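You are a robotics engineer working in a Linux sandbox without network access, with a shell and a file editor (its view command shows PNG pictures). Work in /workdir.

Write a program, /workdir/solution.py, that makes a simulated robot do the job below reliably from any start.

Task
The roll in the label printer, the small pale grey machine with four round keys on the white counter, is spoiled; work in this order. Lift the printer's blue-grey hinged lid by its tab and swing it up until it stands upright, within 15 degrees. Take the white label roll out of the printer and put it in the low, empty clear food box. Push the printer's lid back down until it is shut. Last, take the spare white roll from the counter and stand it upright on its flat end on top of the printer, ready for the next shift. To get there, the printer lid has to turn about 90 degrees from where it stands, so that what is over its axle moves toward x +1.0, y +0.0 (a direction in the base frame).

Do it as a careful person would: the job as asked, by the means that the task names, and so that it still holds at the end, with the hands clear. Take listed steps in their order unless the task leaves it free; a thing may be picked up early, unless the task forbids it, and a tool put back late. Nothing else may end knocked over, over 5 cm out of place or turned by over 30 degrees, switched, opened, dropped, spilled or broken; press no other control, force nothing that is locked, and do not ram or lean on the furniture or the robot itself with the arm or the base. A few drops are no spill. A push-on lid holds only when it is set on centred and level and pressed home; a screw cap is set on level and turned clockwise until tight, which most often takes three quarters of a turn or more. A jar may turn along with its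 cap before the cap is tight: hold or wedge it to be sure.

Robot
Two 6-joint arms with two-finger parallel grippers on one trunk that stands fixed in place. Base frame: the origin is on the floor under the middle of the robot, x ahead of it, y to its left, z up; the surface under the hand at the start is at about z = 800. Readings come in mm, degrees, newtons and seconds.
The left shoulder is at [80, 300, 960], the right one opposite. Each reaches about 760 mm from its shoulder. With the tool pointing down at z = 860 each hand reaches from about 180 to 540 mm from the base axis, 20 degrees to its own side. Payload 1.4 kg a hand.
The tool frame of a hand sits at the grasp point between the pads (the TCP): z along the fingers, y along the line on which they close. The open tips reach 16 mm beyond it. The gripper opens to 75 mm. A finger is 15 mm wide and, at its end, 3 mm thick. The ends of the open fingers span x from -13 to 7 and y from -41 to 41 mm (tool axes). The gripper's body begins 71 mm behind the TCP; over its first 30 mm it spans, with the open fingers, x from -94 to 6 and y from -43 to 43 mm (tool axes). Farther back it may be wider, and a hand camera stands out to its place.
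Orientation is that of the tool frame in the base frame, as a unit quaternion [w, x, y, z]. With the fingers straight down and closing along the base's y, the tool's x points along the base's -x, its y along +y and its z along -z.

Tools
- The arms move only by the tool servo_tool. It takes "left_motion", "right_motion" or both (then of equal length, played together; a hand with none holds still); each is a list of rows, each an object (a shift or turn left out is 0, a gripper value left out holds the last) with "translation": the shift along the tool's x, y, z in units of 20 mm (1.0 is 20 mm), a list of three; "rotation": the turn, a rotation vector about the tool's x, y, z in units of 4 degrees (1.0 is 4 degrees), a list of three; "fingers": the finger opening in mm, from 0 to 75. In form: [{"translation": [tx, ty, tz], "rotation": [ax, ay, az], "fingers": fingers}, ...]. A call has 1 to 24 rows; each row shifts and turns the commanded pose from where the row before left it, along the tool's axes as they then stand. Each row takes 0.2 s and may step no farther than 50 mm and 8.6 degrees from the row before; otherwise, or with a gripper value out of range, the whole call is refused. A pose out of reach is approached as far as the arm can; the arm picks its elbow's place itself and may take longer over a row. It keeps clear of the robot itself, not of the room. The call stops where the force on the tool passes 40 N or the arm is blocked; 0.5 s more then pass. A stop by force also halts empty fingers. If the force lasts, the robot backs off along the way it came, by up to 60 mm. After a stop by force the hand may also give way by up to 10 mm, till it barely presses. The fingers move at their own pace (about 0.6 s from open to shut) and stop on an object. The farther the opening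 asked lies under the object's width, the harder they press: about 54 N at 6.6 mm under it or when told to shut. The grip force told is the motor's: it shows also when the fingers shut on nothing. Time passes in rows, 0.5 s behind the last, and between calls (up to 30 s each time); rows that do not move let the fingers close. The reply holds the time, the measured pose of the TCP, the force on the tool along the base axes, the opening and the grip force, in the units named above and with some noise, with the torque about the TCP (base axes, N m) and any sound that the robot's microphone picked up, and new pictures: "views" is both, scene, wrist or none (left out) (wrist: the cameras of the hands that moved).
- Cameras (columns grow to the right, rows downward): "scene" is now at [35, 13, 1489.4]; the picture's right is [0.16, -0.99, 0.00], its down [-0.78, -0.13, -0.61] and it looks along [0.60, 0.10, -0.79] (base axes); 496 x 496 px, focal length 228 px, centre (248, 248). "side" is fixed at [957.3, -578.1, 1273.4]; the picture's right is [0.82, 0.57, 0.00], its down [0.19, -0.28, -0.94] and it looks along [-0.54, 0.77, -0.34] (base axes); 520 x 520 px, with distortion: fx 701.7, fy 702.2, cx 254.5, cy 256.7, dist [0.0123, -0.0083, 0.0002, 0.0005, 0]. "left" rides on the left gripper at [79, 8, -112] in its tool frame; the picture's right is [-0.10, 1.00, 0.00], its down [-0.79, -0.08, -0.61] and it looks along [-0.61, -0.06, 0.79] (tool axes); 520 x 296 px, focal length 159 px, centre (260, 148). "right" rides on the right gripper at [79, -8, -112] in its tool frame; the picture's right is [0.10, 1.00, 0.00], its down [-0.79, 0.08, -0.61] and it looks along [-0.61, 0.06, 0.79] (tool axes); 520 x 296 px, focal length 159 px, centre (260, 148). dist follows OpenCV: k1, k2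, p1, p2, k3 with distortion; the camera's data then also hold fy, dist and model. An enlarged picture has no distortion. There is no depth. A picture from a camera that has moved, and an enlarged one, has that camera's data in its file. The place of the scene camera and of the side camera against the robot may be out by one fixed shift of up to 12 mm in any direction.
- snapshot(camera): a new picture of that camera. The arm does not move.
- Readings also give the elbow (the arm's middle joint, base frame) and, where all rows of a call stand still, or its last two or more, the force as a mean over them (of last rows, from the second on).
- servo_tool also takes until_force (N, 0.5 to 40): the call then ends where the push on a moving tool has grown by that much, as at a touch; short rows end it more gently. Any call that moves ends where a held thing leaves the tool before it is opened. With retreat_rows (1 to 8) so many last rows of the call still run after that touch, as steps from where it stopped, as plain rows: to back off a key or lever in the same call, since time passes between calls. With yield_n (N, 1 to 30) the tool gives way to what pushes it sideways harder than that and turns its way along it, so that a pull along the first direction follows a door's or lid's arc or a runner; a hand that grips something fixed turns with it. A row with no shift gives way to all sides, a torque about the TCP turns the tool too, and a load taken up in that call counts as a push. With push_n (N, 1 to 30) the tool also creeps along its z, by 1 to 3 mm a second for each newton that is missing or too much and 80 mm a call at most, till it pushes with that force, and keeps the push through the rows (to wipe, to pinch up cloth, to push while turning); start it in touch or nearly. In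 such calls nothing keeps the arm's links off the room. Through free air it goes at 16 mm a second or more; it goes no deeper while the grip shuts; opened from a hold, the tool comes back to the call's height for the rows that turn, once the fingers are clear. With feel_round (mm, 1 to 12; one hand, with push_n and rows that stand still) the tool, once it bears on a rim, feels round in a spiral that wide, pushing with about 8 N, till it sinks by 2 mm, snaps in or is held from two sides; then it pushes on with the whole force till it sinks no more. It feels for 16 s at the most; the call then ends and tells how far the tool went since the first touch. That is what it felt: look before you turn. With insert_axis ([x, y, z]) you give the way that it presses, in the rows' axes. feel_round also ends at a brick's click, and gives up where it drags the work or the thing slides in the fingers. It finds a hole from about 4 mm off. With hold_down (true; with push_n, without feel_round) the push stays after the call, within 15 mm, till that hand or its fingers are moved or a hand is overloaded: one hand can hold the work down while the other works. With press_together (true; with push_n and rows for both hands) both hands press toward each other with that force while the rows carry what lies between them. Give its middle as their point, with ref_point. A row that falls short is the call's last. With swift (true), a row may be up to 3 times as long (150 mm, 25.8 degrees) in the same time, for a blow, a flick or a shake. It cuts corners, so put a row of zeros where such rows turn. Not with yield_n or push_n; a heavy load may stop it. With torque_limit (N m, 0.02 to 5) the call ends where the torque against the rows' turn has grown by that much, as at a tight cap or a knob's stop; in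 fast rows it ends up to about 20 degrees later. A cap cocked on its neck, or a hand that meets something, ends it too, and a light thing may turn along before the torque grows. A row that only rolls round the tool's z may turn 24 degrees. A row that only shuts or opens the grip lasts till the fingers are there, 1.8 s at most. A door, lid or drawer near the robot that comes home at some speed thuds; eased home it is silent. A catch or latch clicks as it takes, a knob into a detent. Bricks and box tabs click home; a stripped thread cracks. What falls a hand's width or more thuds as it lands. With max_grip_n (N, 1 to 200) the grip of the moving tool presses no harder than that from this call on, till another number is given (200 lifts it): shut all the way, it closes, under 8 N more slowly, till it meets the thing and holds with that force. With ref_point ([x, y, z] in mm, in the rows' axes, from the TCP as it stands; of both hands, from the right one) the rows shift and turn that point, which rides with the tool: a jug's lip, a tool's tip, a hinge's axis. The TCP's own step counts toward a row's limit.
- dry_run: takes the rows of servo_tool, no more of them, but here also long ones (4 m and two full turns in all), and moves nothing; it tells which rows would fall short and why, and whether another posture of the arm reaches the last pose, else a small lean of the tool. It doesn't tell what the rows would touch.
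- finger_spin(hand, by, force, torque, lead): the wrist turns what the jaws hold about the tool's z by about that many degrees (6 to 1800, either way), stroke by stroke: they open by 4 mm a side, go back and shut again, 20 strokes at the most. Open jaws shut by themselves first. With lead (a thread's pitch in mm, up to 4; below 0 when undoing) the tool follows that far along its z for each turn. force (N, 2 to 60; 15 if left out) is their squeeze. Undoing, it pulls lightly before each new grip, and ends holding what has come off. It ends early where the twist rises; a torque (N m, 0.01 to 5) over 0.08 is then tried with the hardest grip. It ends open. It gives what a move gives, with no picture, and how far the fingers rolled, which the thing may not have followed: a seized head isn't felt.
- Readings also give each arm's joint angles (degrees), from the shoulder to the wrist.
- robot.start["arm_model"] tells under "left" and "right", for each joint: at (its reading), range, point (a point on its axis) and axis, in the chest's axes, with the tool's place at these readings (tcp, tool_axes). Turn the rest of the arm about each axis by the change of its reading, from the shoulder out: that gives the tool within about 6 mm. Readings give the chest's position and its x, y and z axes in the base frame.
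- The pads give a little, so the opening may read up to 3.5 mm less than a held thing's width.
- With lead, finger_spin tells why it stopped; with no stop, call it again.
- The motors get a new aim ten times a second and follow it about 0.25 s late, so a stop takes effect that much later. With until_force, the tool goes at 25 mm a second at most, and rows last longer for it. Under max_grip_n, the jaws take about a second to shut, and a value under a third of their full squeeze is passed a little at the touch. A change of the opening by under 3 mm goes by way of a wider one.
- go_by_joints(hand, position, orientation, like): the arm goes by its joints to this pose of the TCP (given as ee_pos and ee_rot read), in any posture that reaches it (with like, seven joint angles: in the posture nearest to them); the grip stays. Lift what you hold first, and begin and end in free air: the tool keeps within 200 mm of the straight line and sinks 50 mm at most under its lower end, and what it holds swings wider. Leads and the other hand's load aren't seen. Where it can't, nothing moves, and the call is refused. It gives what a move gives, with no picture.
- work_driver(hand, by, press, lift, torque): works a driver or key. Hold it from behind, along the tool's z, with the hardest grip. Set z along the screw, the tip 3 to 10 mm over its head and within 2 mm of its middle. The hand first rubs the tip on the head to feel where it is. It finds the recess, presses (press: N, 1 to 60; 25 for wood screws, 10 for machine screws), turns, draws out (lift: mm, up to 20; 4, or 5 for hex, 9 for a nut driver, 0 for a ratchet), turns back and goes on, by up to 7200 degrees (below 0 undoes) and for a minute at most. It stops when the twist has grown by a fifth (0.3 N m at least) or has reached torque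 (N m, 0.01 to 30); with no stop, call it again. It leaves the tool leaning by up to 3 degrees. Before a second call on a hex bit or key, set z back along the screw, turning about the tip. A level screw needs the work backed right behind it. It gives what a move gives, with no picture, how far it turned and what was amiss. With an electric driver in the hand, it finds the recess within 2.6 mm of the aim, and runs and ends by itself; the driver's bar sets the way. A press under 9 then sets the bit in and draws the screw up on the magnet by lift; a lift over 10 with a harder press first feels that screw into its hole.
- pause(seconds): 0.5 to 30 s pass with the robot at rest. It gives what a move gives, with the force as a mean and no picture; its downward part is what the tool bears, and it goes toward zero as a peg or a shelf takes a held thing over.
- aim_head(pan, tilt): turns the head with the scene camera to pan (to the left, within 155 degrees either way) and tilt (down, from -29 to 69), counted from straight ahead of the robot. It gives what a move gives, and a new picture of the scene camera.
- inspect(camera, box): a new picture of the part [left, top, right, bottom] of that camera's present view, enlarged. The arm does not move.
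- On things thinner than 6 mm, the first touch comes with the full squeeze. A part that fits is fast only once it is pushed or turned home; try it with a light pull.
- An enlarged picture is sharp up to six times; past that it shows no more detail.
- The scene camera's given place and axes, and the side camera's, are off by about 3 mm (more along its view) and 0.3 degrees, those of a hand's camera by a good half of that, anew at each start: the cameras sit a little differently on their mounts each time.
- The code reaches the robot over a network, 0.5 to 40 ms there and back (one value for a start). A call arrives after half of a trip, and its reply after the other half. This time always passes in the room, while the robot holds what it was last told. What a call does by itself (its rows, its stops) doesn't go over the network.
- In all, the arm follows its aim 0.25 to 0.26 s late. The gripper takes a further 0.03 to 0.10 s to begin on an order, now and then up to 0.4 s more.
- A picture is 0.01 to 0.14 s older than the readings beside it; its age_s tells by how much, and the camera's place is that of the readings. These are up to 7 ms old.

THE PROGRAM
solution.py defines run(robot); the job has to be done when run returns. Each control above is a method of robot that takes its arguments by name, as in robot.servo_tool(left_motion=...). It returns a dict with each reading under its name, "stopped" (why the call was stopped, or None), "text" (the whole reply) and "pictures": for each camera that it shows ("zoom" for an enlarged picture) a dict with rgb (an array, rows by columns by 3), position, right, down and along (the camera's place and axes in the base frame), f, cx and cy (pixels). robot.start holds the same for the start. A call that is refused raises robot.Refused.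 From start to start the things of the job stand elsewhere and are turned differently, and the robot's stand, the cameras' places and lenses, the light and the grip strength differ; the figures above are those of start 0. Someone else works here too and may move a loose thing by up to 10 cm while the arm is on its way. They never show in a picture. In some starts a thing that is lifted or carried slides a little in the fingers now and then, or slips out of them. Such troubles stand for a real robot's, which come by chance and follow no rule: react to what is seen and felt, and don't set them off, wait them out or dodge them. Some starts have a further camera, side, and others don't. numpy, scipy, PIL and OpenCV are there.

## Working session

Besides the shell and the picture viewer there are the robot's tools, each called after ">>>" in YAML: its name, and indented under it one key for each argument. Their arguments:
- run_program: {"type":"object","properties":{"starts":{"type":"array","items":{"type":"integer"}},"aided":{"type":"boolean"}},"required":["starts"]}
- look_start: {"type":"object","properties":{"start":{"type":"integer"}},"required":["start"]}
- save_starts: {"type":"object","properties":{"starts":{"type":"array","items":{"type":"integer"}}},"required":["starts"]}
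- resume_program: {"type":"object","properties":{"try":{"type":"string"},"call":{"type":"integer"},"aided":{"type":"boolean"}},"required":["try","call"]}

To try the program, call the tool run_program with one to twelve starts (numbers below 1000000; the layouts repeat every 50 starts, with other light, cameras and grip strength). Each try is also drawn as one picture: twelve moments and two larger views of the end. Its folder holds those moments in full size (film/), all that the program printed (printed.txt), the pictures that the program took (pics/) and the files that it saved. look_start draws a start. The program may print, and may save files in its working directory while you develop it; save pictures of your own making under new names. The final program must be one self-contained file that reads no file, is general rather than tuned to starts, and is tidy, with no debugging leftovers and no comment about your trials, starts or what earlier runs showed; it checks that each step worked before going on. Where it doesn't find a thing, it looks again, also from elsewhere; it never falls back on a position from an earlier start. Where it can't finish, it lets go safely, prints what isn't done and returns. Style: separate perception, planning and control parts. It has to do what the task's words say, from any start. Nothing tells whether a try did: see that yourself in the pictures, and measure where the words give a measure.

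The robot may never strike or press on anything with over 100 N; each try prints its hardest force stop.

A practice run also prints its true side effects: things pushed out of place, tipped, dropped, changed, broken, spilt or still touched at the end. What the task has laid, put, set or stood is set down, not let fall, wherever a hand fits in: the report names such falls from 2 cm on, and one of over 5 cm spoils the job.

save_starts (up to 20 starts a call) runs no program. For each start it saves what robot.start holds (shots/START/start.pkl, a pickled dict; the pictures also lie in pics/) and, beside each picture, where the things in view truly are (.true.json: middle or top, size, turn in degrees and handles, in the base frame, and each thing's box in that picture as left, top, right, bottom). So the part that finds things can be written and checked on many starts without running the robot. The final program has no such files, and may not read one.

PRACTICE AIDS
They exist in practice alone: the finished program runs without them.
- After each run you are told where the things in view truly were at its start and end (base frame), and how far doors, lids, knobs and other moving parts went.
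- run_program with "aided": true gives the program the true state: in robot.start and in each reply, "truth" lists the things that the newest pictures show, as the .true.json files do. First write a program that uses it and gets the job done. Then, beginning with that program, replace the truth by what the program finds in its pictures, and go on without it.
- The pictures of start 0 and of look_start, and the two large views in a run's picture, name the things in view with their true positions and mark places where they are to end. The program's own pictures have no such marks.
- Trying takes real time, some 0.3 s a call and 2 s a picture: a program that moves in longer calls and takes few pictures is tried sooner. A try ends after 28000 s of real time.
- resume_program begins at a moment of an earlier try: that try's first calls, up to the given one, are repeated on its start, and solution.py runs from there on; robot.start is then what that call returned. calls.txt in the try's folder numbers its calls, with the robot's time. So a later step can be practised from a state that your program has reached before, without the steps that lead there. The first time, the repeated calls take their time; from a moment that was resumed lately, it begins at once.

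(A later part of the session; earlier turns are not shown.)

View /workdir/view/a.png

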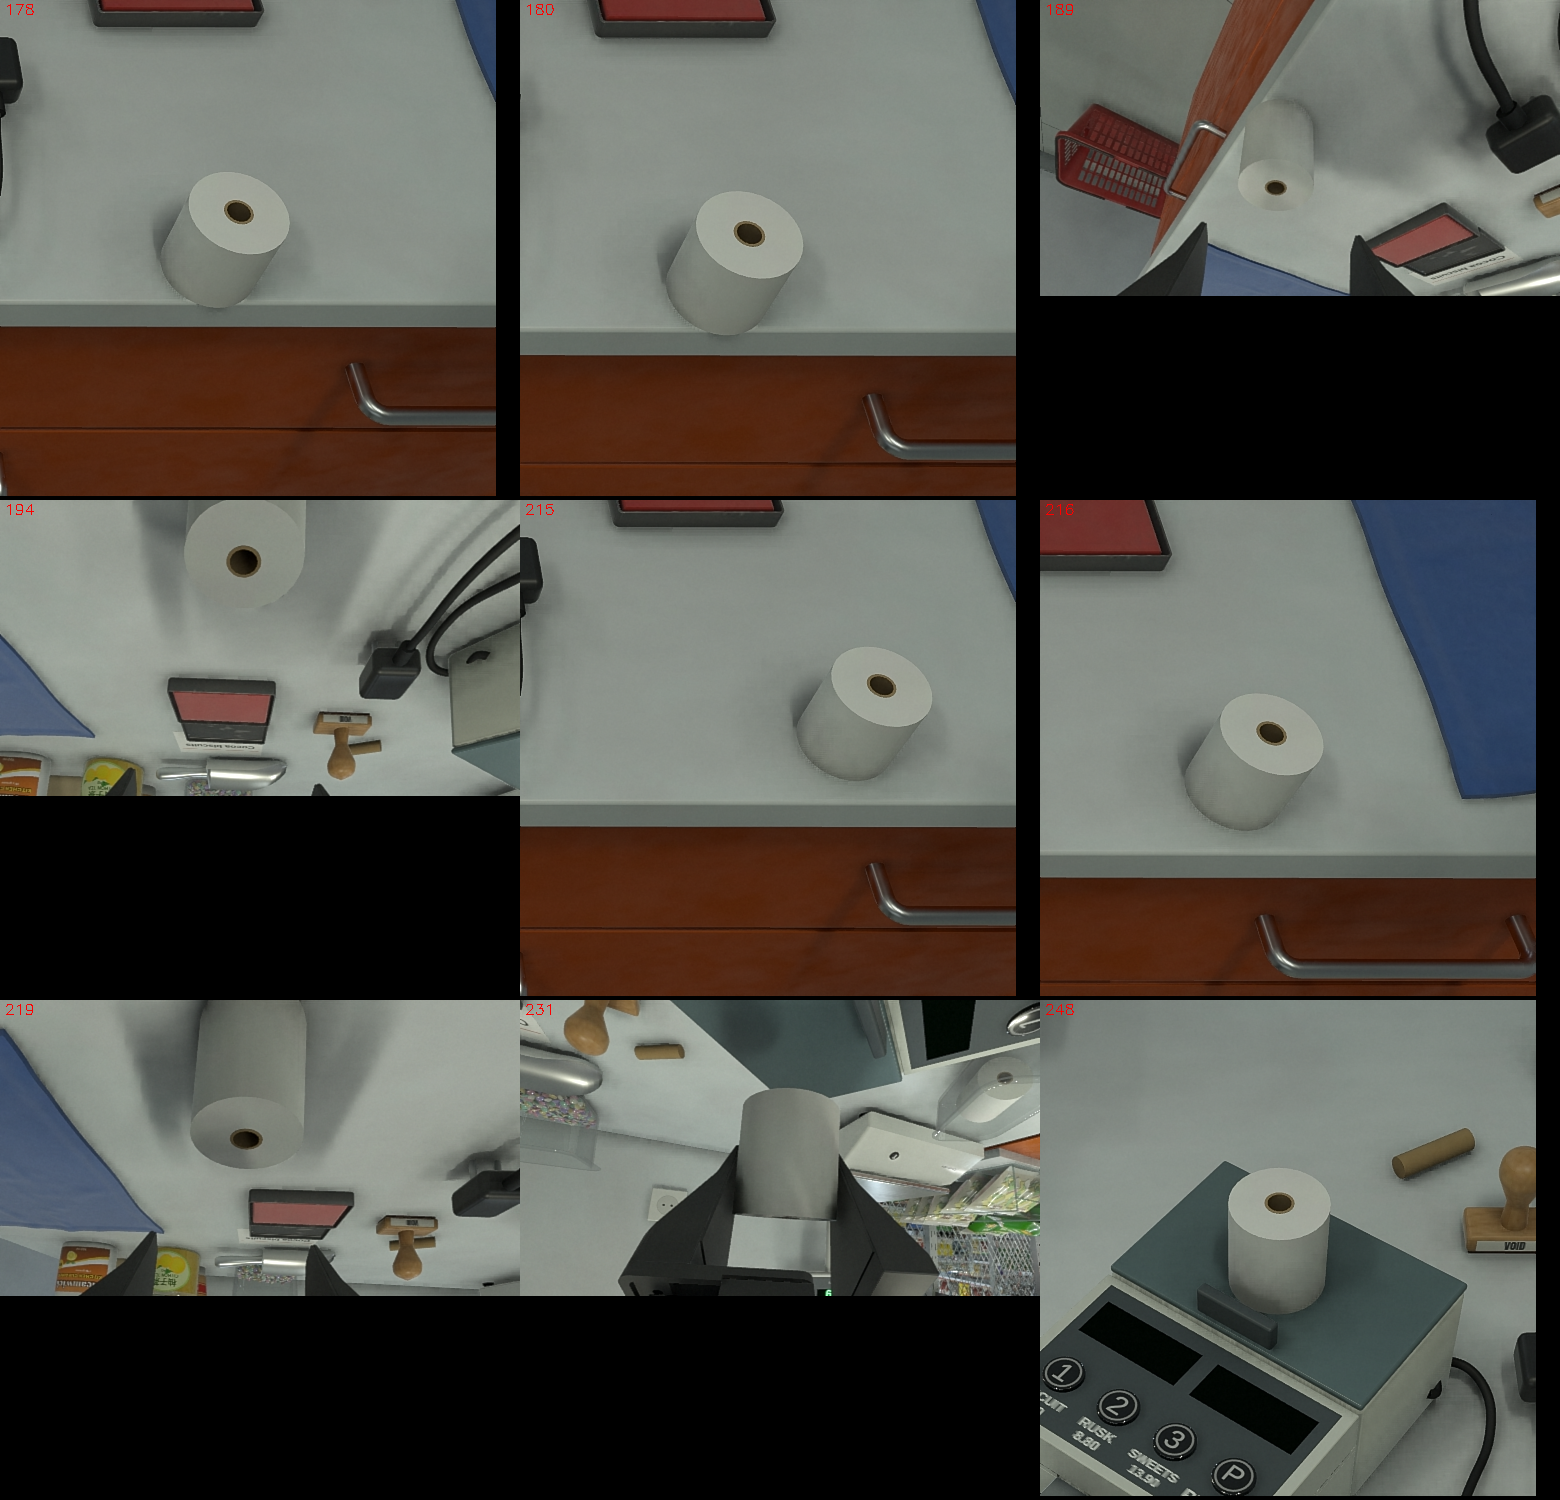

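>>> run_program:
  starts: [1041,1042,1043,1044,1045,1046,1047,1048,1049,1050,1051,1052]

```text
start 1041: the program ran to its end; ended at 385 s after 183 calls; force stops 0; side effects: none; picture: runs/028_start1041/film.png
truly, at the start (base frame, mm): printer lid middle [560.0, -48.0, 889.0], turned to -0.0 degrees (shut 0.0, open 105.0); sample box middle [439.0, 249.0, 830.0], turned -144.0 degrees; label roll middle [592.0, -225.0, 829.0], turned 0.0 degrees; label printer middle [496.0, -38.0, 842.0], turned -98.0 degrees; print key middle [429.0, -85.0, 887.0], slid to -0.0 (shut 0.0, open 2.0); sweets price key middle [434.0, -48.0, 887.0], slid to -0.0 (shut 0.0, open 2.0); ink pad middle [650.0, -380.0, 808.0], turned -90.0 degrees; rubber stamp middle [650.0, -240.0, 839.0], turned -90.0 degrees; biscuit price key middle [445.0, 26.0, 887.0], slid to -0.0 (shut 0.0, open 2.0); rusk price key middle [440.0, -11.0, 887.0], slid to -0.0 (shut 0.0, open 2.0); empty roll core middle [724.0, -195.0, 808.0], turned 84.0 degrees; scan key middle [565.0, 610.0, 829.0], slid to -0.0 (shut 0.0, open 2.0); left counter drawer middle [570.0, 110.0, 645.0], slid to 0.0 (shut 0.0, open 380.0); label printer cord middle [714.0, -144.0, 813.0]; shop scale tare button middle [746.0, 210.0, 864.0], slid to -0.0 (shut 0.0, open 2.0); price checker middle [580.0, 610.0, 814.0], turned -90.0 degrees
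truly, at the end (base frame, mm): printer lid middle [560.0, -48.0, 889.0], turned to -0.0 degrees (shut 0.0, open 105.0); label roll middle [440.0, 256.0, 831.0], turned 120.0 degrees; sample box middle [439.0, 249.0, 830.0], turned -144.0 degrees; label roll middle [562.0, -44.0, 919.0], turned 15.0 degrees; label printer middle [496.0, -38.0, 842.0], turned -98.0 degrees; scan key middle [565.0, 610.0, 829.0], slid to -0.0 (shut 0.0, open 2.0); price checker middle [580.0, 610.0, 814.0], turned -90.0 degrees; print key middle [429.0, -85.0, 887.0], slid to -0.0 (shut 0.0, open 2.0); ink pad middle [650.0, -380.0, 808.0], turned -90.0 degrees
truly, parts that move: printer lid turns from 0 (shut) to 105 (open) degrees: -0 at the start, -0 to 89.7 on the way, -0 at the end; print key slides from 0 (shut) to 2 (open) mm: -0 at the start, -0 to -0 on the way, -0 at the end; sweets price key slides from 0 (shut) to 2 (open) mm: -0 at the start, -0 to -0 on the way, -0 at the end; biscuit price key slides from 0 (shut) to 2 (open) mm: -0 at the start, -0 to -0 on the way, -0 at the end; rusk price key slides from 0 (shut) to 2 (open) mm: -0 at the start, -0 to -0 on the way, -0 at the end; scan key slides from 0 (shut) to 2 (open) mm: -0 at the start, -0 to -0 on the way, -0 at the end; left counter drawer slides from 0 (shut) to 380 (open) mm: 0 at the start, 0 to 0 on the way, 0 at the end; shop scale tare button slides from 0 (shut) to 2 (open) mm: -0 at the start, -0 to -0 on the way, -0 at the end
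Done.

start 1042: the program ran to its end; ended at 335 s after 161 calls; force stops 0; side effects: none; picture: runs/028_start1042/film.png
truly, at the start (base frame, mm): printer lid middle [543.0, -30.0, 889.0], turned to -0.0 degrees (shut 0.0, open 105.0); sample box middle [506.0, 322.0, 830.0], turned 127.0 degrees; label roll middle [422.0, -305.0, 829.0], turned -177.0 degrees; label printer middle [486.0, 0.0, 842.0], turned -118.0 degrees; label printer plug middle [537.0, -189.0, 820.0], turned -91.0 degrees; label printer cord middle [507.0, -145.0, 815.0]; biscuit price key middle [460.0, 77.0, 887.0], slid to -0.0 (shut 0.0, open 2.0); ink pad middle [650.0, -330.0, 808.0], turned -90.0 degrees; rusk price key middle [442.0, 44.0, 887.0], slid to -0.0 (shut 0.0, open 2.0); rubber stamp middle [650.0, -190.0, 839.0], turned -90.0 degrees; sweets price key middle [425.0, 11.0, 887.0], slid to -0.0 (shut 0.0, open 2.0); left counter drawer middle [570.0, 160.0, 645.0], slid to 0.0 (shut 0.0, open 380.0); shop scale tare button middle [746.0, 260.0, 864.0], slid to -0.0 (shut 0.0, open 2.0); old price card middle [747.0, -340.0, 800.0], turned -90.0 degrees; right counter drawer middle [570.0, -520.0, 645.0], slid to 0.0 (shut 0.0, open 380.0); empty roll core middle [725.0, -145.0, 808.0], turned -150.0 degrees
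truly, at the end (base frame, mm): printer lid middle [543.0, -30.0, 889.0], turned to -0.0 degrees (shut 0.0, open 105.0); label roll middle [508.0, 323.0, 831.0], turned 34.0 degrees; sample box middle [506.0, 322.0, 830.0], turned 127.0 degrees; label roll middle [543.0, -31.0, 919.0], turned -147.0 degrees; label printer middle [486.0, 0.0, 842.0], turned -118.0 degrees; scan key middle [565.0, 660.0, 829.0], slid to -0.0 (shut 0.0, open 2.0); label printer plug middle [537.0, -189.0, 820.0], turned -91.0 degrees; biscuit price key middle [460.0, 77.0, 887.0], slid to -0.0 (shut 0.0, open 2.0); microfibre cloth middle [571.0, -681.0, 803.0], its own corners [[405.0, -511.0, 803.0], [403.0, -835.0, 804.0], [726.0, -843.0, 803.0], [728.0, -520.0, 805.0]], 100% lying open; price checker middle [580.0, 660.0, 814.0], turned -90.0 degrees
truly, parts that move: printer lid turns from 0 (shut) to 105 (open) degrees: -0 at the start, -0 to 90.1 on the way, -0 at the end; biscuit price key slides from 0 (shut) to 2 (open) mm: -0 at the start, -0 to -0 on the way, -0 at the end; rusk price key slides from 0 (shut) to 2 (open) mm: -0 at the start, -0 to -0 on the way, -0 at the end; sweets price key slides from 0 (shut) to 2 (open) mm: -0 at the start, -0 to -0 on the way, -0 at the end; left counter drawer slides from 0 (shut) to 380 (open) mm: 0 at the start, 0 to 0 on the way, 0 at the end; shop scale tare button slides from 0 (shut) to 2 (open) mm: -0 at the start, -0 to -0 on the way, -0 at the end; right counter drawer slides from 0 (shut) to 380 (open) mm: 0 at the start, 0 to 0 on the way, 0 at the end; scan key slides from 0 (shut) to 2 (open) mm: -0 at the start, -0 to -0 on the way, -0 at the end
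Done.

start 1043: the program ran to its end; ended at 350 s after 173 calls; force stops 0; side effects: none; picture: runs/028_start1043/film.png
truly, at the start (base frame, mm): printer lid middle [578.0, -6.0, 889.0], turned to -0.0 degrees (shut 0.0, open 105.0); sample box middle [529.0, 313.0, 830.0], turned 44.0 degrees; label roll middle [466.0, -289.0, 829.0], turned 149.0 degrees; label printer middle [516.0, -22.0, 842.0], turned -75.0 degrees; print key middle [473.0, -92.0, 887.0], slid to -0.0 (shut 0.0, open 2.0); sweets price key middle [463.0, -56.0, 887.0], slid to -0.0 (shut 0.0, open 2.0); ink pad middle [650.0, -380.0, 808.0], turned -90.0 degrees; rubber stamp middle [650.0, -240.0, 839.0], turned -90.0 degrees; rusk price key middle [454.0, -20.0, 887.0], slid to -0.0 (shut 0.0, open 2.0); biscuit price key middle [444.0, 17.0, 887.0], slid to -0.0 (shut 0.0, open 2.0); empty roll core middle [725.0, -195.0, 808.0], turned -150.0 degrees; left counter drawer middle [570.0, 110.0, 645.0], slid to 0.0 (shut 0.0, open 380.0); scan key middle [565.0, 610.0, 829.0], slid to -0.0 (shut 0.0, open 2.0); shop scale tare button middle [746.0, 210.0, 864.0], slid to -0.0 (shut 0.0, open 2.0); price checker middle [580.0, 610.0, 814.0], turned -90.0 degrees; old price card middle [747.0, -390.0, 800.0], turned -90.0 degrees
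truly, at the end (base frame, mm): printer lid middle [578.0, -5.0, 889.0], turned to -0.0 degrees (shut 0.0, open 105.0); label roll middle [527.0, 320.0, 831.0], turned 141.0 degrees; sample box middle [528.0, 314.0, 830.0], turned 44.0 degrees; label roll middle [580.0, -5.0, 919.0], turned 173.0 degrees; label printer middle [516.0, -22.0, 842.0], turned -75.0 degrees; scan key middle [565.0, 610.0, 829.0], slid to -0.0 (shut 0.0, open 2.0); price checker middle [580.0, 610.0, 814.0], turned -90.0 degrees; ink pad middle [650.0, -380.0, 808.0], turned -90.0 degrees; print key middle [473.0, -92.0, 887.0], slid to -0.0 (shut 0.0, open 2.0)
truly, parts that move: printer lid turns from 0 (shut) to 105 (open) degrees: -0 at the start, -0 to 91.5 on the way, -0 at the end; print key slides from 0 (shut) to 2 (open) mm: -0 at the start, -0 to -0 on the way, -0 at the end; sweets price key slides from 0 (shut) to 2 (open) mm: -0 at the start, -0 to -0 on the way, -0 at the end; rusk price key slides from 0 (shut) to 2 (open) mm: -0 at the start, -0 to -0 on the way, -0 at the end; biscuit price key slides from 0 (shut) to 2 (open) mm: -0 at the start, -0 to -0 on the way, -0 at the end; left counter drawer slides from 0 (shut) to 380 (open) mm: 0 at the start, 0 to 0 on the way, 0 at the end; scan key slides from 0 (shut) to 2 (open) mm: -0 at the start, -0 to -0 on the way, -0 at the end; shop scale tare button slides from 0 (shut) to 2 (open) mm: -0 at the start, -0 to -0 on the way, -0 at the end
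Done.

start 1044: the program ran to its end; ended at 353 s after 173 calls; force stops 0; side effects: none; picture: runs/028_start1044/film.png
truly, at the start (base frame, mm): printer lid middle [514.0, -103.0, 889.0], turned to -0.0 degrees (shut 0.0, open 105.0); sample box middle [586.0, 236.0, 830.0], turned 11.0 degrees; label roll middle [440.0, -323.0, 829.0], turned 33.0 degrees; label printer middle [476.0, -51.0, 842.0], turned -143.0 degrees; label printer cord middle [469.0, -244.0, 844.0]; label printer plug middle [472.0, -244.0, 821.0], turned -90.0 degrees; ink pad middle [650.0, -380.0, 808.0], turned -90.0 degrees; print key middle [395.0, -37.0, 887.0], slid to -0.0 (shut 0.0, open 2.0); rubber stamp middle [650.0, -240.0, 839.0], turned -90.0 degrees; biscuit price key middle [485.0, 30.0, 887.0], slid to -0.0 (shut 0.0, open 2.0); sweets price key middle [425.0, -15.0, 887.0], slid to -0.0 (shut 0.0, open 2.0); rusk price key middle [455.0, 8.0, 887.0], slid to -0.0 (shut 0.0, open 2.0); left counter drawer middle [570.0, 110.0, 645.0], slid to 0.0 (shut 0.0, open 380.0); empty roll core middle [725.0, -195.0, 808.0], turned -150.0 degrees; scan key middle [565.0, 610.0, 829.0], slid to -0.0 (shut 0.0, open 2.0); shop scale tare button middle [746.0, 210.0, 864.0], slid to -0.0 (shut 0.0, open 2.0)
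truly, at the end (base frame, mm): printer lid middle [514.0, -102.0, 890.0], turned to -0.0 degrees (shut 0.0, open 105.0); label roll middle [560.0, 236.0, 831.0], turned 111.0 degrees; sample box middle [585.0, 241.0, 830.0], turned 11.0 degrees; label roll middle [517.0, -100.0, 920.0], turned -9.0 degrees; label printer middle [475.0, -51.0, 843.0], turned -143.0 degrees; label printer cord middle [501.0, -253.0, 840.0]; label printer plug middle [491.0, -250.0, 819.0], turned -100.0 degrees; scan key middle [565.0, 610.0, 829.0], slid to -0.0 (shut 0.0, open 2.0); price checker middle [580.0, 610.0, 814.0], turned -90.0 degrees; ink pad middle [650.0, -380.0, 808.0], turned -90.0 degrees
truly, parts that move: printer lid turns from 0 (shut) to 105 (open) degrees: -0 at the start, -0 to 92.9 on the way, -0 at the end; print key slides from 0 (shut) to 2 (open) mm: -0 at the start, -0 to -0 on the way, -0 at the end; biscuit price key slides from 0 (shut) to 2 (open) mm: -0 at the start, -0 to -0 on the way, -0 at the end; sweets price key slides from 0 (shut) to 2 (open) mm: -0 at the start, -0 to -0 on the way, -0 at the end; rusk price key slides from 0 (shut) to 2 (open) mm: -0 at the start, -0 to -0 on the way, -0 at the end; left counter drawer slides from 0 (shut) to 380 (open) mm: 0 at the start, 0 to 0 on the way, 0 at the end; scan key slides from 0 (shut) to 2 (open) mm: -0 at the start, -0 to -0 on the way, -0 at the end; shop scale tare button slides from 0 (shut) to 2 (open) mm: -0 at the start, -0 to -0 on the way, -0 at the end
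Done.

start 1045: the program ran to its end; ended at 364 s after 179 calls; force stops 0; side effects: none; picture: runs/028_start1045/film.png
truly, at the start (base frame, mm): printer lid middle [602.0, 37.0, 889.0], turned to -0.0 degrees (shut 0.0, open 105.0); sample box middle [538.0, 286.0, 830.0], turned -6.0 degrees; label roll middle [483.0, -282.0, 829.0], turned 171.0 degrees; label printer middle [540.0, 53.0, 842.0], turned -104.0 degrees; biscuit price key middle [496.0, 122.0, 887.0], slid to -0.0 (shut 0.0, open 2.0); rusk price key middle [487.0, 86.0, 887.0], slid to -0.0 (shut 0.0, open 2.0); sweets price key middle [478.0, 50.0, 887.0], slid to -0.0 (shut 0.0, open 2.0); ink pad middle [700.0, -330.0, 808.0], turned -90.0 degrees; print key middle [468.0, 13.0, 887.0], slid to -0.0 (shut 0.0, open 2.0); rubber stamp middle [700.0, -190.0, 839.0], turned -90.0 degrees; left counter drawer middle [620.0, 160.0, 645.0], slid to 0.0 (shut 0.0, open 380.0); right counter drawer middle [620.0, -520.0, 645.0], slid to 0.0 (shut 0.0, open 380.0); shop scale tare button middle [796.0, 260.0, 864.0], slid to -0.0 (shut 0.0, open 2.0); old price card middle [797.0, -340.0, 800.0], turned -90.0 degrees; empty roll core middle [775.0, -145.0, 808.0], turned -150.0 degrees; scan key middle [615.0, 660.0, 829.0], slid to -0.0 (shut 0.0, open 2.0)
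truly, at the end (base frame, mm): printer lid middle [602.0, 37.0, 889.0], turned to -0.0 degrees (shut 0.0, open 105.0); label roll middle [516.0, 287.0, 831.0], turned 73.0 degrees; sample box middle [538.0, 286.0, 830.0], turned -6.0 degrees; label roll middle [602.0, 37.0, 919.0], turned -153.0 degrees; label printer middle [540.0, 53.0, 842.0], turned -104.0 degrees; biscuit price key middle [496.0, 122.0, 887.0], slid to -0.0 (shut 0.0, open 2.0)
truly, parts that move: printer lid turns from 0 (shut) to 105 (open) degrees: -0 at the start, -0 to 89.1 on the way, -0 at the end; biscuit price key slides from 0 (shut) to 2 (open) mm: -0 at the start, -0 to -0 on the way, -0 at the end; rusk price key slides from 0 (shut) to 2 (open) mm: -0 at the start, -0 to -0 on the way, -0 at the end; sweets price key slides from 0 (shut) to 2 (open) mm: -0 at the start, -0 to -0 on the way, -0 at the end; print key slides from 0 (shut) to 2 (open) mm: -0 at the start, -0 to -0 on the way, -0 at the end; left counter drawer slides from 0 (shut) to 380 (open) mm: 0 at the start, 0 to 0 on the way, 0 at the end; right counter drawer slides from 0 (shut) to 380 (open) mm: 0 at the start, 0 to 0 on the way, 0 at the end; shop scale tare button slides from 0 (shut) to 2 (open) mm: -0 at the start, -0 to -0 on the way, -0 at the end
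Done.

start 1046: the program ran to its end; ended at 328 s after 165 calls; force stops 0; side effects: none; picture: runs/028_start1046/film.png
truly, at the start (base frame, mm): printer lid middle [477.0, 52.0, 889.0], turned to -0.0 degrees (shut 0.0, open 105.0); sample box middle [484.0, 313.0, 830.0], turned 152.0 degrees; label roll middle [354.0, -245.0, 829.0], turned -108.0 degrees; label printer middle [413.0, 48.0, 842.0], turned -87.0 degrees; biscuit price key middle [350.0, 102.0, 887.0], slid to -0.0 (shut 0.0, open 2.0); ink pad middle [600.0, -330.0, 808.0], turned -90.0 degrees; rusk price key middle [352.0, 64.0, 887.0], slid to -0.0 (shut 0.0, open 2.0); rubber stamp middle [600.0, -190.0, 839.0], turned -90.0 degrees; sweets price key middle [354.0, 27.0, 887.0], slid to -0.0 (shut 0.0, open 2.0); print key middle [356.0, -11.0, 887.0], slid to -0.0 (shut 0.0, open 2.0); shop scale tare button middle [696.0, 260.0, 864.0], slid to -0.0 (shut 0.0, open 2.0); left counter drawer middle [520.0, 160.0, 645.0], slid to 0.0 (shut 0.0, open 380.0); old price card middle [697.0, -340.0, 800.0], turned -90.0 degrees; empty roll core middle [675.0, -145.0, 808.0], turned -150.0 degrees; right counter drawer middle [520.0, -520.0, 645.0], slid to 0.0 (shut 0.0, open 380.0); label printer cord middle [651.0, -65.0, 813.0]
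truly, at the end (base frame, mm): printer lid middle [477.0, 52.0, 889.0], turned to -0.0 degrees (shut 0.0, open 105.0); label roll middle [484.0, 313.0, 831.0], turned -118.0 degrees; sample box middle [484.0, 313.0, 830.0], turned 152.0 degrees; label roll middle [479.0, 47.0, 919.0], turned -68.0 degrees; label printer middle [413.0, 48.0, 842.0], turned -87.0 degrees; biscuit price key middle [350.0, 102.0, 887.0], slid to -0.0 (shut 0.0, open 2.0); scan key middle [515.0, 660.0, 829.0], slid to -0.0 (shut 0.0, open 2.0); rusk price key middle [352.0, 64.0, 887.0], slid to -0.0 (shut 0.0, open 2.0); microfibre cloth middle [521.0, -681.0, 803.0], its own corners [[355.0, -511.0, 803.0], [353.0, -835.0, 804.0], [676.0, -843.0, 803.0], [678.0, -520.0, 805.0]], 100% lying open; ink pad middle [600.0, -330.0, 808.0], turned -90.0 degrees; price checker middle [530.0, 660.0, 814.0], turned -90.0 degrees; sweets price key middle [354.0, 27.0, 887.0], slid to -0.0 (shut 0.0, open 2.0)
truly, parts that move: printer lid turns from 0 (shut) to 105 (open) degrees: -0 at the start, -0 to 86.3 on the way, -0 at the end; biscuit price key slides from 0 (shut) to 2 (open) mm: -0 at the start, -0 to -0 on the way, -0 at the end; rusk price key slides from 0 (shut) to 2 (open) mm: -0 at the start, -0 to -0 on the way, -0 at the end; sweets price key slides from 0 (shut) to 2 (open) mm: -0 at the start, -0 to -0 on the way, -0 at the end; print key slides from 0 (shut) to 2 (open) mm: -0 at the start, -0 to -0 on the way, -0 at the end; shop scale tare button slides from 0 (shut) to 2 (open) mm: -0 at the start, -0 to -0 on the way, -0 at the end; left counter drawer slides from 0 (shut) to 380 (open) mm: 0 at the start, 0 to 0 on the way, 0 at the end; right counter drawer slides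 from 0 (shut) to 380 (open) mm: 0 at the start, 0 to 0 on the way, 0 at the end
Done.

start 1047: the program ran to its end; ended at 471 s after 231 calls; force stops 0; side effects: roll core was pushed out of place; picture: runs/028_start1047/film.png
truly, at the start (base frame, mm): printer lid middle [665.0, 11.0, 889.0], turned to -0.0 degrees (shut 0.0, open 105.0); sample box middle [589.0, 233.0, 830.0], turned -144.0 degrees; label roll middle [467.0, -331.0, 829.0], turned 139.0 degrees; label printer middle [601.0, 14.0, 842.0], turned -93.0 degrees; biscuit price key middle [544.0, 72.0, 887.0], slid to -0.0 (shut 0.0, open 2.0); print key middle [539.0, -40.0, 887.0], slid to -0.0 (shut 0.0, open 2.0); ink pad middle [700.0, -330.0, 808.0], turned -90.0 degrees; rusk price key middle [542.0, 35.0, 887.0], slid to -0.0 (shut 0.0, open 2.0); rubber stamp middle [700.0, -190.0, 839.0], turned -90.0 degrees; sweets price key middle [540.0, -2.0, 887.0], slid to -0.0 (shut 0.0, open 2.0); left counter drawer middle [620.0, 160.0, 645.0], slid to 0.0 (shut 0.0, open 380.0); right counter drawer middle [620.0, -520.0, 645.0], slid to 0.0 (shut 0.0, open 380.0); shop scale tare button middle [796.0, 260.0, 864.0], slid to -0.0 (shut 0.0, open 2.0); old price card middle [797.0, -340.0, 800.0], turned -90.0 degrees; empty roll core middle [775.0, -145.0, 808.0], turned -150.0 degrees; scan key middle [615.0, 660.0, 829.0], slid to -0.0 (shut 0.0, open 2.0)
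truly, at the end (base frame, mm): printer lid middle [664.0, 4.0, 889.0], turned to -0.0 degrees (shut 0.0, open 105.0); label roll middle [592.0, 235.0, 831.0], turned 132.0 degrees; sample box middle [589.0, 233.0, 830.0], turned -144.0 degrees; label roll middle [665.0, -9.0, 919.0], turned 169.0 degrees; label printer middle [600.0, 10.0, 842.0], turned -95.0 degrees
truly, parts that move: printer lid turns from 0 (shut) to 105 (open) degrees: -0 at the start, -0 to 90.4 on the way, -0 at the end; biscuit price key slides from 0 (shut) to 2 (open) mm: -0 at the start, -0 to -0 on the way, -0 at the end; print key slides from 0 (shut) to 2 (open) mm: -0 at the start, -0 to -0 on the way, -0 at the end; rusk price key slides from 0 (shut) to 2 (open) mm: -0 at the start, -0 to -0 on the way, -0 at the end; sweets price key slides from 0 (shut) to 2 (open) mm: -0 at the start, -0 to -0 on the way, -0 at the end; left counter drawer slides from 0 (shut) to 380 (open) mm: 0 at the start, 0 to 0 on the way, 0 at the end; right counter drawer slides from 0 (shut) to 380 (open) mm: 0 at the start, 0 to 0 on the way, 0 at the end; shop scale tare button slides from 0 (shut) to 2 (open) mm: -0 at the start, -0 to -0 on the way, -0 at the end
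Done.

start 1048: the program ran to its end; ended at 311 s after 151 calls; force stops 0; side effects: none; picture: runs/028_start1048/film.png
truly, at the start (base frame, mm): printer lid middle [494.0, 100.0, 889.0], turned to -0.0 degrees (shut 0.0, open 105.0); sample box middle [411.0, 280.0, 830.0], turned -4.0 degrees; label roll middle [433.0, -151.0, 829.0], turned -159.0 degrees; label printer middle [431.0, 85.0, 842.0], turned -77.0 degrees; biscuit price key middle [360.0, 127.0, 887.0], slid to -0.0 (shut 0.0, open 2.0); ink pad middle [600.0, -280.0, 808.0], turned -90.0 degrees; rusk price key middle [369.0, 90.0, 887.0], slid to -0.0 (shut 0.0, open 2.0); sweets price key middle [377.0, 54.0, 887.0], slid to -0.0 (shut 0.0, open 2.0); rubber stamp middle [600.0, -140.0, 839.0], turned -90.0 degrees; print key middle [386.0, 17.0, 887.0], slid to -0.0 (shut 0.0, open 2.0); left counter drawer middle [520.0, 210.0, 645.0], slid to 0.0 (shut 0.0, open 380.0); shop scale tare button middle [696.0, 310.0, 864.0], slid to -0.0 (shut 0.0, open 2.0); old price card middle [697.0, -290.0, 800.0], turned -90.0 degrees; right counter drawer middle [520.0, -470.0, 645.0], slid to 0.0 (shut 0.0, open 380.0); empty roll core middle [675.0, -95.0, 808.0], turned -150.0 degrees; microfibre cloth middle [521.0, -631.0, 803.0], its own corners [[355.0, -461.0, 803.0], [353.0, -785.0, 804.0], [676.0, -793.0, 803.0], [678.0, -470.0, 805.0]], 100% lying open
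truly, at the end (base frame, mm): printer lid middle [494.0, 100.0, 889.0], turned to -0.0 degrees (shut 0.0, open 105.0); label roll middle [412.0, 285.0, 831.0], turned 94.0 degrees; sample box middle [411.0, 280.0, 830.0], turned -4.0 degrees; label roll middle [492.0, 98.0, 919.0], turned -140.0 degrees; label printer middle [431.0, 85.0, 842.0], turned -77.0 degrees; biscuit price key middle [360.0, 127.0, 887.0], slid to -0.0 (shut 0.0, open 2.0); microfibre cloth middle [521.0, -631.0, 803.0], its own corners [[355.0, -461.0, 803.0], [353.0, -785.0, 804.0], [676.0, -793.0, 803.0], [678.0, -470.0, 805.0]], 100% lying open; rusk price key middle [369.0, 90.0, 887.0], slid to -0.0 (shut 0.0, open 2.0); scan key middle [515.0, 710.0, 829.0], slid to -0.0 (shut 0.0, open 2.0); ink pad middle [600.0, -280.0, 808.0], turned -90.0 degrees; sweets price key middle [377.0, 54.0, 887.0], slid to -0.0 (shut 0.0, open 2.0); price checker middle [530.0, 710.0, 814.0], turned -90.0 degrees
truly, parts that move: printer lid turns from 0 (shut) to 105 (open) degrees: -0 at the start, -0 to 91.1 on the way, -0 at the end; biscuit price key slides from 0 (shut) to 2 (open) mm: -0 at the start, -0 to -0 on the way, -0 at the end; rusk price key slides from 0 (shut) to 2 (open) mm: -0 at the start, -0 to -0 on the way, -0 at the end; sweets price key slides from 0 (shut) to 2 (open) mm: -0 at the start, -0 to -0 on the way, -0 at the end; print key slides from 0 (shut) to 2 (open) mm: -0 at the start, -0 to -0 on the way, -0 at the end; left counter drawer slides from 0 (shut) to 380 (open) mm: 0 at the start, 0 to 0 on the way, 0 at the end; shop scale tare button slides from 0 (shut) to 2 (open) mm: -0 at the start, -0 to -0 on the way, -0 at the end; right counter drawer slides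 from 0 (shut) to 380 (open) mm: 0 at the start, 0 to 0 on the way, 0 at the end
Done.

start 1049: the program ran to its end; ended at 373 s after 181 calls; force stops 0; side effects: none; picture: runs/028_start1049/film.png
truly, at the start (base frame, mm): printer lid middle [492.0, -6.0, 889.0], turned to -0.0 degrees (shut 0.0, open 105.0); sample box middle [578.0, 365.0, 830.0], turned 105.0 degrees; label roll middle [423.0, -134.0, 829.0], turned 23.0 degrees; label printer middle [475.0, 56.0, 842.0], turned -165.0 degrees; label printer cord middle [423.0, -126.0, 842.0]; sweets price key middle [441.0, 109.0, 887.0], slid to -0.0 (shut 0.0, open 2.0); rusk price key middle [477.0, 118.0, 887.0], slid to -0.0 (shut 0.0, open 2.0); print key middle [405.0, 99.0, 887.0], slid to -0.0 (shut 0.0, open 2.0); ink pad middle [600.0, -280.0, 808.0], turned -90.0 degrees; biscuit price key middle [514.0, 128.0, 887.0], slid to -0.0 (shut 0.0, open 2.0); label printer plug middle [475.0, -94.0, 821.0], turned -91.0 degrees; rubber stamp middle [600.0, -140.0, 839.0], turned -90.0 degrees; left counter drawer middle [520.0, 210.0, 645.0], slid to 0.0 (shut 0.0, open 380.0); shop scale tare button middle [696.0, 310.0, 864.0], slid to -0.0 (shut 0.0, open 2.0); old price card middle [697.0, -290.0, 800.0], turned -90.0 degrees; right counter drawer middle [520.0, -470.0, 645.0], slid to 0.0 (shut 0.0, open 380.0)
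truly, at the end (base frame, mm): printer lid middle [492.0, -6.0, 889.0], turned to -0.0 degrees (shut 0.0, open 105.0); label roll middle [580.0, 357.0, 831.0], turned 15.0 degrees; sample box middle [578.0, 365.0, 830.0], turned 105.0 degrees; label roll middle [460.0, -15.0, 919.0], turned 47.0 degrees; label printer middle [475.0, 56.0, 842.0], turned -165.0 degrees; microfibre cloth middle [521.0, -631.0, 803.0], its own corners [[355.0, -461.0, 803.0], [353.0, -785.0, 804.0], [676.0, -793.0, 803.0], [678.0, -470.0, 805.0]], 100% lying open; print key middle [405.0, 99.0, 887.0], slid to -0.0 (shut 0.0, open 2.0); label printer cord middle [421.0, -129.0, 841.0]; sweets price key middle [441.0, 109.0, 887.0], slid to -0.0 (shut 0.0, open 2.0); rusk price key middle [477.0, 118.0, 887.0], slid to -0.0 (shut 0.0, open 2.0); scan key middle [515.0, 710.0, 829.0], slid to -0.0 (shut 0.0, open 2.0); biscuit price key middle [514.0, 128.0, 887.0], slid to -0.0 (shut 0.0, open 2.0); ink pad middle [600.0, -280.0, 808.0], turned -90.0 degrees; price checker middle [530.0, 710.0, 814.0], turned -90.0 degrees
truly, parts that move: printer lid turns from 0 (shut) to 105 (open) degrees: -0 at the start, -0 to 87 on the way, -0 at the end; sweets price key slides from 0 (shut) to 2 (open) mm: -0 at the start, -0 to -0 on the way, -0 at the end; rusk price key slides from 0 (shut) to 2 (open) mm: -0 at the start, -0 to -0 on the way, -0 at the end; print key slides from 0 (shut) to 2 (open) mm: -0 at the start, -0 to -0 on the way, -0 at the end; biscuit price key slides from 0 (shut) to 2 (open) mm: -0 at the start, -0 to -0 on the way, -0 at the end; left counter drawer slides from 0 (shut) to 380 (open) mm: 0 at the start, 0 to 0 on the way, 0 at the end; shop scale tare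 button slides from 0 (shut) to 2 (open) mm: -0 at the start, -0 to -0 on the way, -0 at the end; right counter drawer slides from 0 (shut) to 380 (open) mm: 0 at the start, 0 to 0 on the way, 0 at the end
Done.

start 1050: the program ran to its end; ended at 486 s after 243 calls; force stops 0; side effects: none; picture: runs/028_start1050/film.png
truly, at the start (base frame, mm): printer lid middle [592.0, 70.0, 889.0], turned to -0.0 degrees (shut 0.0, open 105.0); sample box middle [601.0, 271.0, 830.0], turned 99.0 degrees; label roll middle [570.0, -72.0, 829.0], turned 114.0 degrees; label printer middle [527.0, 70.0, 842.0], turned -90.0 degrees; biscuit price key middle [468.0, 126.0, 887.0], slid to -0.0 (shut 0.0, open 2.0); rusk price key middle [468.0, 89.0, 887.0], slid to -0.0 (shut 0.0, open 2.0); ink pad middle [650.0, -280.0, 808.0], turned -90.0 degrees; sweets price key middle [468.0, 51.0, 887.0], slid to -0.0 (shut 0.0, open 2.0); print key middle [468.0, 14.0, 887.0], slid to -0.0 (shut 0.0, open 2.0); rubber stamp middle [650.0, -140.0, 839.0], turned -90.0 degrees; left counter drawer middle [570.0, 210.0, 645.0], slid to 0.0 (shut 0.0, open 380.0); right counter drawer middle [570.0, -470.0, 645.0], slid to 0.0 (shut 0.0, open 380.0); shop scale tare button middle [746.0, 310.0, 864.0], slid to -0.0 (shut 0.0, open 2.0); old price card middle [747.0, -290.0, 800.0], turned -90.0 degrees; microfibre cloth middle [571.0, -631.0, 803.0], its own corners [[405.0, -461.0, 803.0], [403.0, -785.0, 804.0], [726.0, -793.0, 803.0], [728.0, -470.0, 805.0]], 100% lying open; empty roll core middle [725.0, -95.0, 808.0], turned -150.0 degrees
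truly, at the end (base frame, mm): printer lid middle [592.0, 70.0, 889.0], turned to -0.0 degrees (shut 0.0, open 105.0); label roll middle [607.0, 264.0, 831.0], turned 5.0 degrees; sample box middle [601.0, 271.0, 830.0], turned 99.0 degrees; label roll middle [589.0, 67.0, 919.0], turned 69.0 degrees; label printer middle [528.0, 70.0, 842.0], turned -90.0 degrees; biscuit price key middle [468.0, 126.0, 887.0], slid to -0.0 (shut 0.0, open 2.0); microfibre cloth middle [571.0, -631.0, 803.0], its own corners [[405.0, -461.0, 803.0], [403.0, -785.0, 804.0], [726.0, -793.0, 803.0], [728.0, -470.0, 805.0]], 100% lying open; rusk price key middle [468.0, 89.0, 887.0], slid to -0.0 (shut 0.0, open 2.0); scan key middle [565.0, 710.0, 829.0], slid to -0.0 (shut 0.0, open 2.0)
truly, parts that move: printer lid turns from 0 (shut) to 105 (open) degrees: -0 at the start, -0 to 89.4 on the way, -0 at the end; biscuit price key slides from 0 (shut) to 2 (open) mm: -0 at the start, -0 to -0 on the way, -0 at the end; rusk price key slides from 0 (shut) to 2 (open) mm: -0 at the start, -0 to -0 on the way, -0 at the end; sweets price key slides from 0 (shut) to 2 (open) mm: -0 at the start, -0 to -0 on the way, -0 at the end; print key slides from 0 (shut) to 2 (open) mm: -0 at the start, -0 to -0 on the way, -0 at the end; left counter drawer slides from 0 (shut) to 380 (open) mm: 0 at the start, 0 to 0 on the way, 0 at the end; right counter drawer slides from 0 (shut) to 380 (open) mm: 0 at the start, 0 to 0 on the way, 0 at the end; shop scale tare button slides from 0 (shut) to 2 (open) mm: -0 at the start, -0 to -0 on the way, -0 at the end
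Done.

start 1051: the program ran to its end; ended at 464 s after 227 calls; force stops 0; side effects: none; picture: runs/028_start1051/film.png
truly, at the start (base frame, mm): printer lid middle [590.0, -64.0, 889.0], turned to -0.0 degrees (shut 0.0, open 105.0); sample box middle [489.0, 300.0, 830.0], turned -176.0 degrees; label roll middle [502.0, -339.0, 829.0], turned 18.0 degrees; label printer middle [574.0, -2.0, 842.0], turned -166.0 degrees; label printer cord middle [433.0, -159.0, 819.0]; label printer plug middle [525.0, -182.0, 821.0], turned -89.0 degrees; print key middle [505.0, 42.0, 887.0], slid to -0.0 (shut 0.0, open 2.0); sweets price key middle [541.0, 51.0, 887.0], slid to -0.0 (shut 0.0, open 2.0); ink pad middle [700.0, -330.0, 808.0], turned -90.0 degrees; rusk price key middle [577.0, 60.0, 887.0], slid to -0.0 (shut 0.0, open 2.0); biscuit price key middle [614.0, 70.0, 887.0], slid to -0.0 (shut 0.0, open 2.0); rubber stamp middle [700.0, -190.0, 839.0], turned -90.0 degrees; left counter drawer middle [620.0, 160.0, 645.0], slid to 0.0 (shut 0.0, open 380.0); right counter drawer middle [620.0, -520.0, 645.0], slid to 0.0 (shut 0.0, open 380.0); shop scale tare button middle [796.0, 260.0, 864.0], slid to -0.0 (shut 0.0, open 2.0); old price card middle [797.0, -340.0, 800.0], turned -90.0 degrees
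truly, at the end (base frame, mm): printer lid middle [585.0, -60.0, 889.0], turned to -0.0 degrees (shut 0.0, open 105.0); label roll middle [493.0, 302.0, 831.0], turned 101.0 degrees; sample box middle [489.0, 300.0, 830.0], turned -177.0 degrees; label roll middle [583.0, -62.0, 919.0], turned 95.0 degrees; label printer middle [567.0, 2.0, 842.0], turned -164.0 degrees; label printer cord middle [431.0, -161.0, 818.0]; label printer plug middle [524.0, -182.0, 821.0], turned -84.0 degrees
truly, parts that move: printer lid turns from 0 (shut) to 105 (open) degrees: -0 at the start, -0 to 88.5 on the way, -0 at the end; print key slides from 0 (shut) to 2 (open) mm: -0 at the start, -0 to -0 on the way, -0 at the end; sweets price key slides from 0 (shut) to 2 (open) mm: -0 at the start, -0 to -0 on the way, -0 at the end; rusk price key slides from 0 (shut) to 2 (open) mm: -0 at the start, -0 to -0 on the way, -0 at the end; biscuit price key slides from 0 (shut) to 2 (open) mm: -0 at the start, -0 to -0 on the way, -0 at the end; left counter drawer slides from 0 (shut) to 380 (open) mm: 0 at the start, 0 to 0 on the way, 0 at the end; right counter drawer slides from 0 (shut) to 380 (open) mm: 0 at the start, 0 to 0 on the way, 0 at the end; shop scale tare button slides from 0 (shut) to 2 (open) mm: -0 at the start, -0 to -0 on the way, -0 at the end
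Looking again: the spare roll is not where it was.
Done.

start 1052: the program ran to its end; ended at 419 s after 213 calls; force stops 1, the hardest at 40 N; side effects: none; picture: runs/028_start1052/film.png
truly, at the start (base frame, mm): printer lid middle [549.0, -13.0, 889.0], turned to -0.0 degrees (shut 0.0, open 105.0); sample box middle [417.0, 168.0, 830.0], turned -3.0 degrees; label roll middle [378.0, -240.0, 829.0], turned -57.0 degrees; label printer middle [490.0, -38.0, 842.0], turned -67.0 degrees; print key middle [457.0, -113.0, 887.0], slid to -0.0 (shut 0.0, open 2.0); ink pad middle [600.0, -380.0, 808.0], turned -90.0 degrees; rubber stamp middle [600.0, -240.0, 839.0], turned -90.0 degrees; sweets price key middle [442.0, -78.0, 887.0], slid to -0.0 (shut 0.0, open 2.0); rusk price key middle [427.0, -44.0, 887.0], slid to -0.0 (shut 0.0, open 2.0); biscuit price key middle [413.0, -10.0, 887.0], slid to -0.0 (shut 0.0, open 2.0); empty roll core middle [675.0, -195.0, 808.0], turned -150.0 degrees; shop scale tare button middle [696.0, 210.0, 864.0], slid to -0.0 (shut 0.0, open 2.0); old price card middle [697.0, -390.0, 800.0], turned -90.0 degrees; left counter drawer middle [520.0, 110.0, 645.0], slid to 0.0 (shut 0.0, open 380.0); scan key middle [515.0, 610.0, 829.0], slid to -0.0 (shut 0.0, open 2.0); price checker middle [530.0, 610.0, 814.0], turned -90.0 degrees
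truly, at the end (base frame, mm): printer lid middle [549.0, -13.0, 889.0], turned to -0.0 degrees (shut 0.0, open 105.0); label roll middle [420.0, 165.0, 831.0], turned 93.0 degrees; sample box middle [417.0, 168.0, 830.0], turned -3.0 degrees; label roll middle [539.0, -17.0, 919.0], turned 1.0 degrees; label printer middle [490.0, -38.0, 842.0], turned -67.0 degrees; scan key middle [515.0, 610.0, 829.0], slid to -0.0 (shut 0.0, open 2.0); price checker middle [530.0, 610.0, 814.0], turned -90.0 degrees; ink pad middle [600.0, -380.0, 808.0], turned -90.0 degrees; print key middle [457.0, -113.0, 887.0], slid to -0.0 (shut 0.0, open 2.0); microfibre cloth middle [521.0, -731.0, 803.0], its own corners [[355.0, -561.0, 803.0], [353.0, -885.0, 804.0], [676.0, -893.0, 803.0], [678.0, -570.0, 805.0]], 100% lying open; sweets price key middle [442.0, -78.0, 887.0], slid to -0.0 (shut 0.0, open 2.0)
truly, parts that move: printer lid turns from 0 (shut) to 105 (open) degrees: -0 at the start, -0 to 89.6 on the way, -0 at the end; print key slides from 0 (shut) to 2 (open) mm: -0 at the start, -0 to -0 on the way, -0 at the end; sweets price key slides from 0 (shut) to 2 (open) mm: -0 at the start, -0 to -0 on the way, -0 at the end; rusk price key slides from 0 (shut) to 2 (open) mm: -0 at the start, -0 to -0 on the way, -0 at the end; biscuit price key slides from 0 (shut) to 2 (open) mm: -0 at the start, -0 to -0 on the way, -0 at the end; shop scale tare button slides from 0 (shut) to 2 (open) mm: -0 at the start, -0 to -0 on the way, -0 at the end; left counter drawer slides from 0 (shut) to 380 (open) mm: 0 at the start, 0 to 0 on the way, 0 at the end; scan key slides from 0 (shut) to 2 (open) mm: -0 at the start, -0 to -0 on the way, -0 at the end
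Looking again: the right arm was stopped: stopped in row 2 (right hand): the force on the tool passed its limit at 40 N (the readings are from after the stop); the commanded pose is now the measured one.
Looking again: the right arm was stopped: stopped in row 4 (right hand): the held thing left the tool; the commanded pose is now the measured one.
Done.
```

```bash
cd /workdir; ls runs/028_start1047/film; ls runs/028_start1047/pics | grep png | tr '\n' ' '; cat runs/028_start1047/printed.txt
```

```text
00_0s.png
01_24s.png
02_45s.png
03_72s.png
04_101s.png
05_139s.png
06_167s.png
07_211s.png
08_266s.png
09_335s.png
10_398s.png
11_471s.png
000_left.png 000_right.png 000_scene.png 000_side.png 006_scene.png 007_zoom.png 008_zoom.png 009_zoom.png 010_zoom.png 012_zoom.png 017_zoom.png 021_zoom.png 025_zoom.png 033_zoom.png 037_zoom.png 041_zoom.png 045_zoom.png 050_zoom.png 053_zoom.png 074_zoom.png 079_zoom.png 087_zoom.png 089_zoom.png 102_zoom.png 126_zoom.png 127_zoom.png 131_zoom.png 133_zoom.png 147_zoom.png 149_zoom.png 164_zoom.png 165_zoom.png 166_zoom.png 171_zoom.png 174_zoom.png 192_zoom.png 208_zoom.png 212_zoom.png 214_zoom.png 231_zoom.png 232_zoom.png 233_zoom.png 234_zoom.png 235_zoom.png 239_zoom.png 251_zoom.png 252_zoom.png 268_zoom.png 269_zoom.png 270_zoom.png Done.
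```

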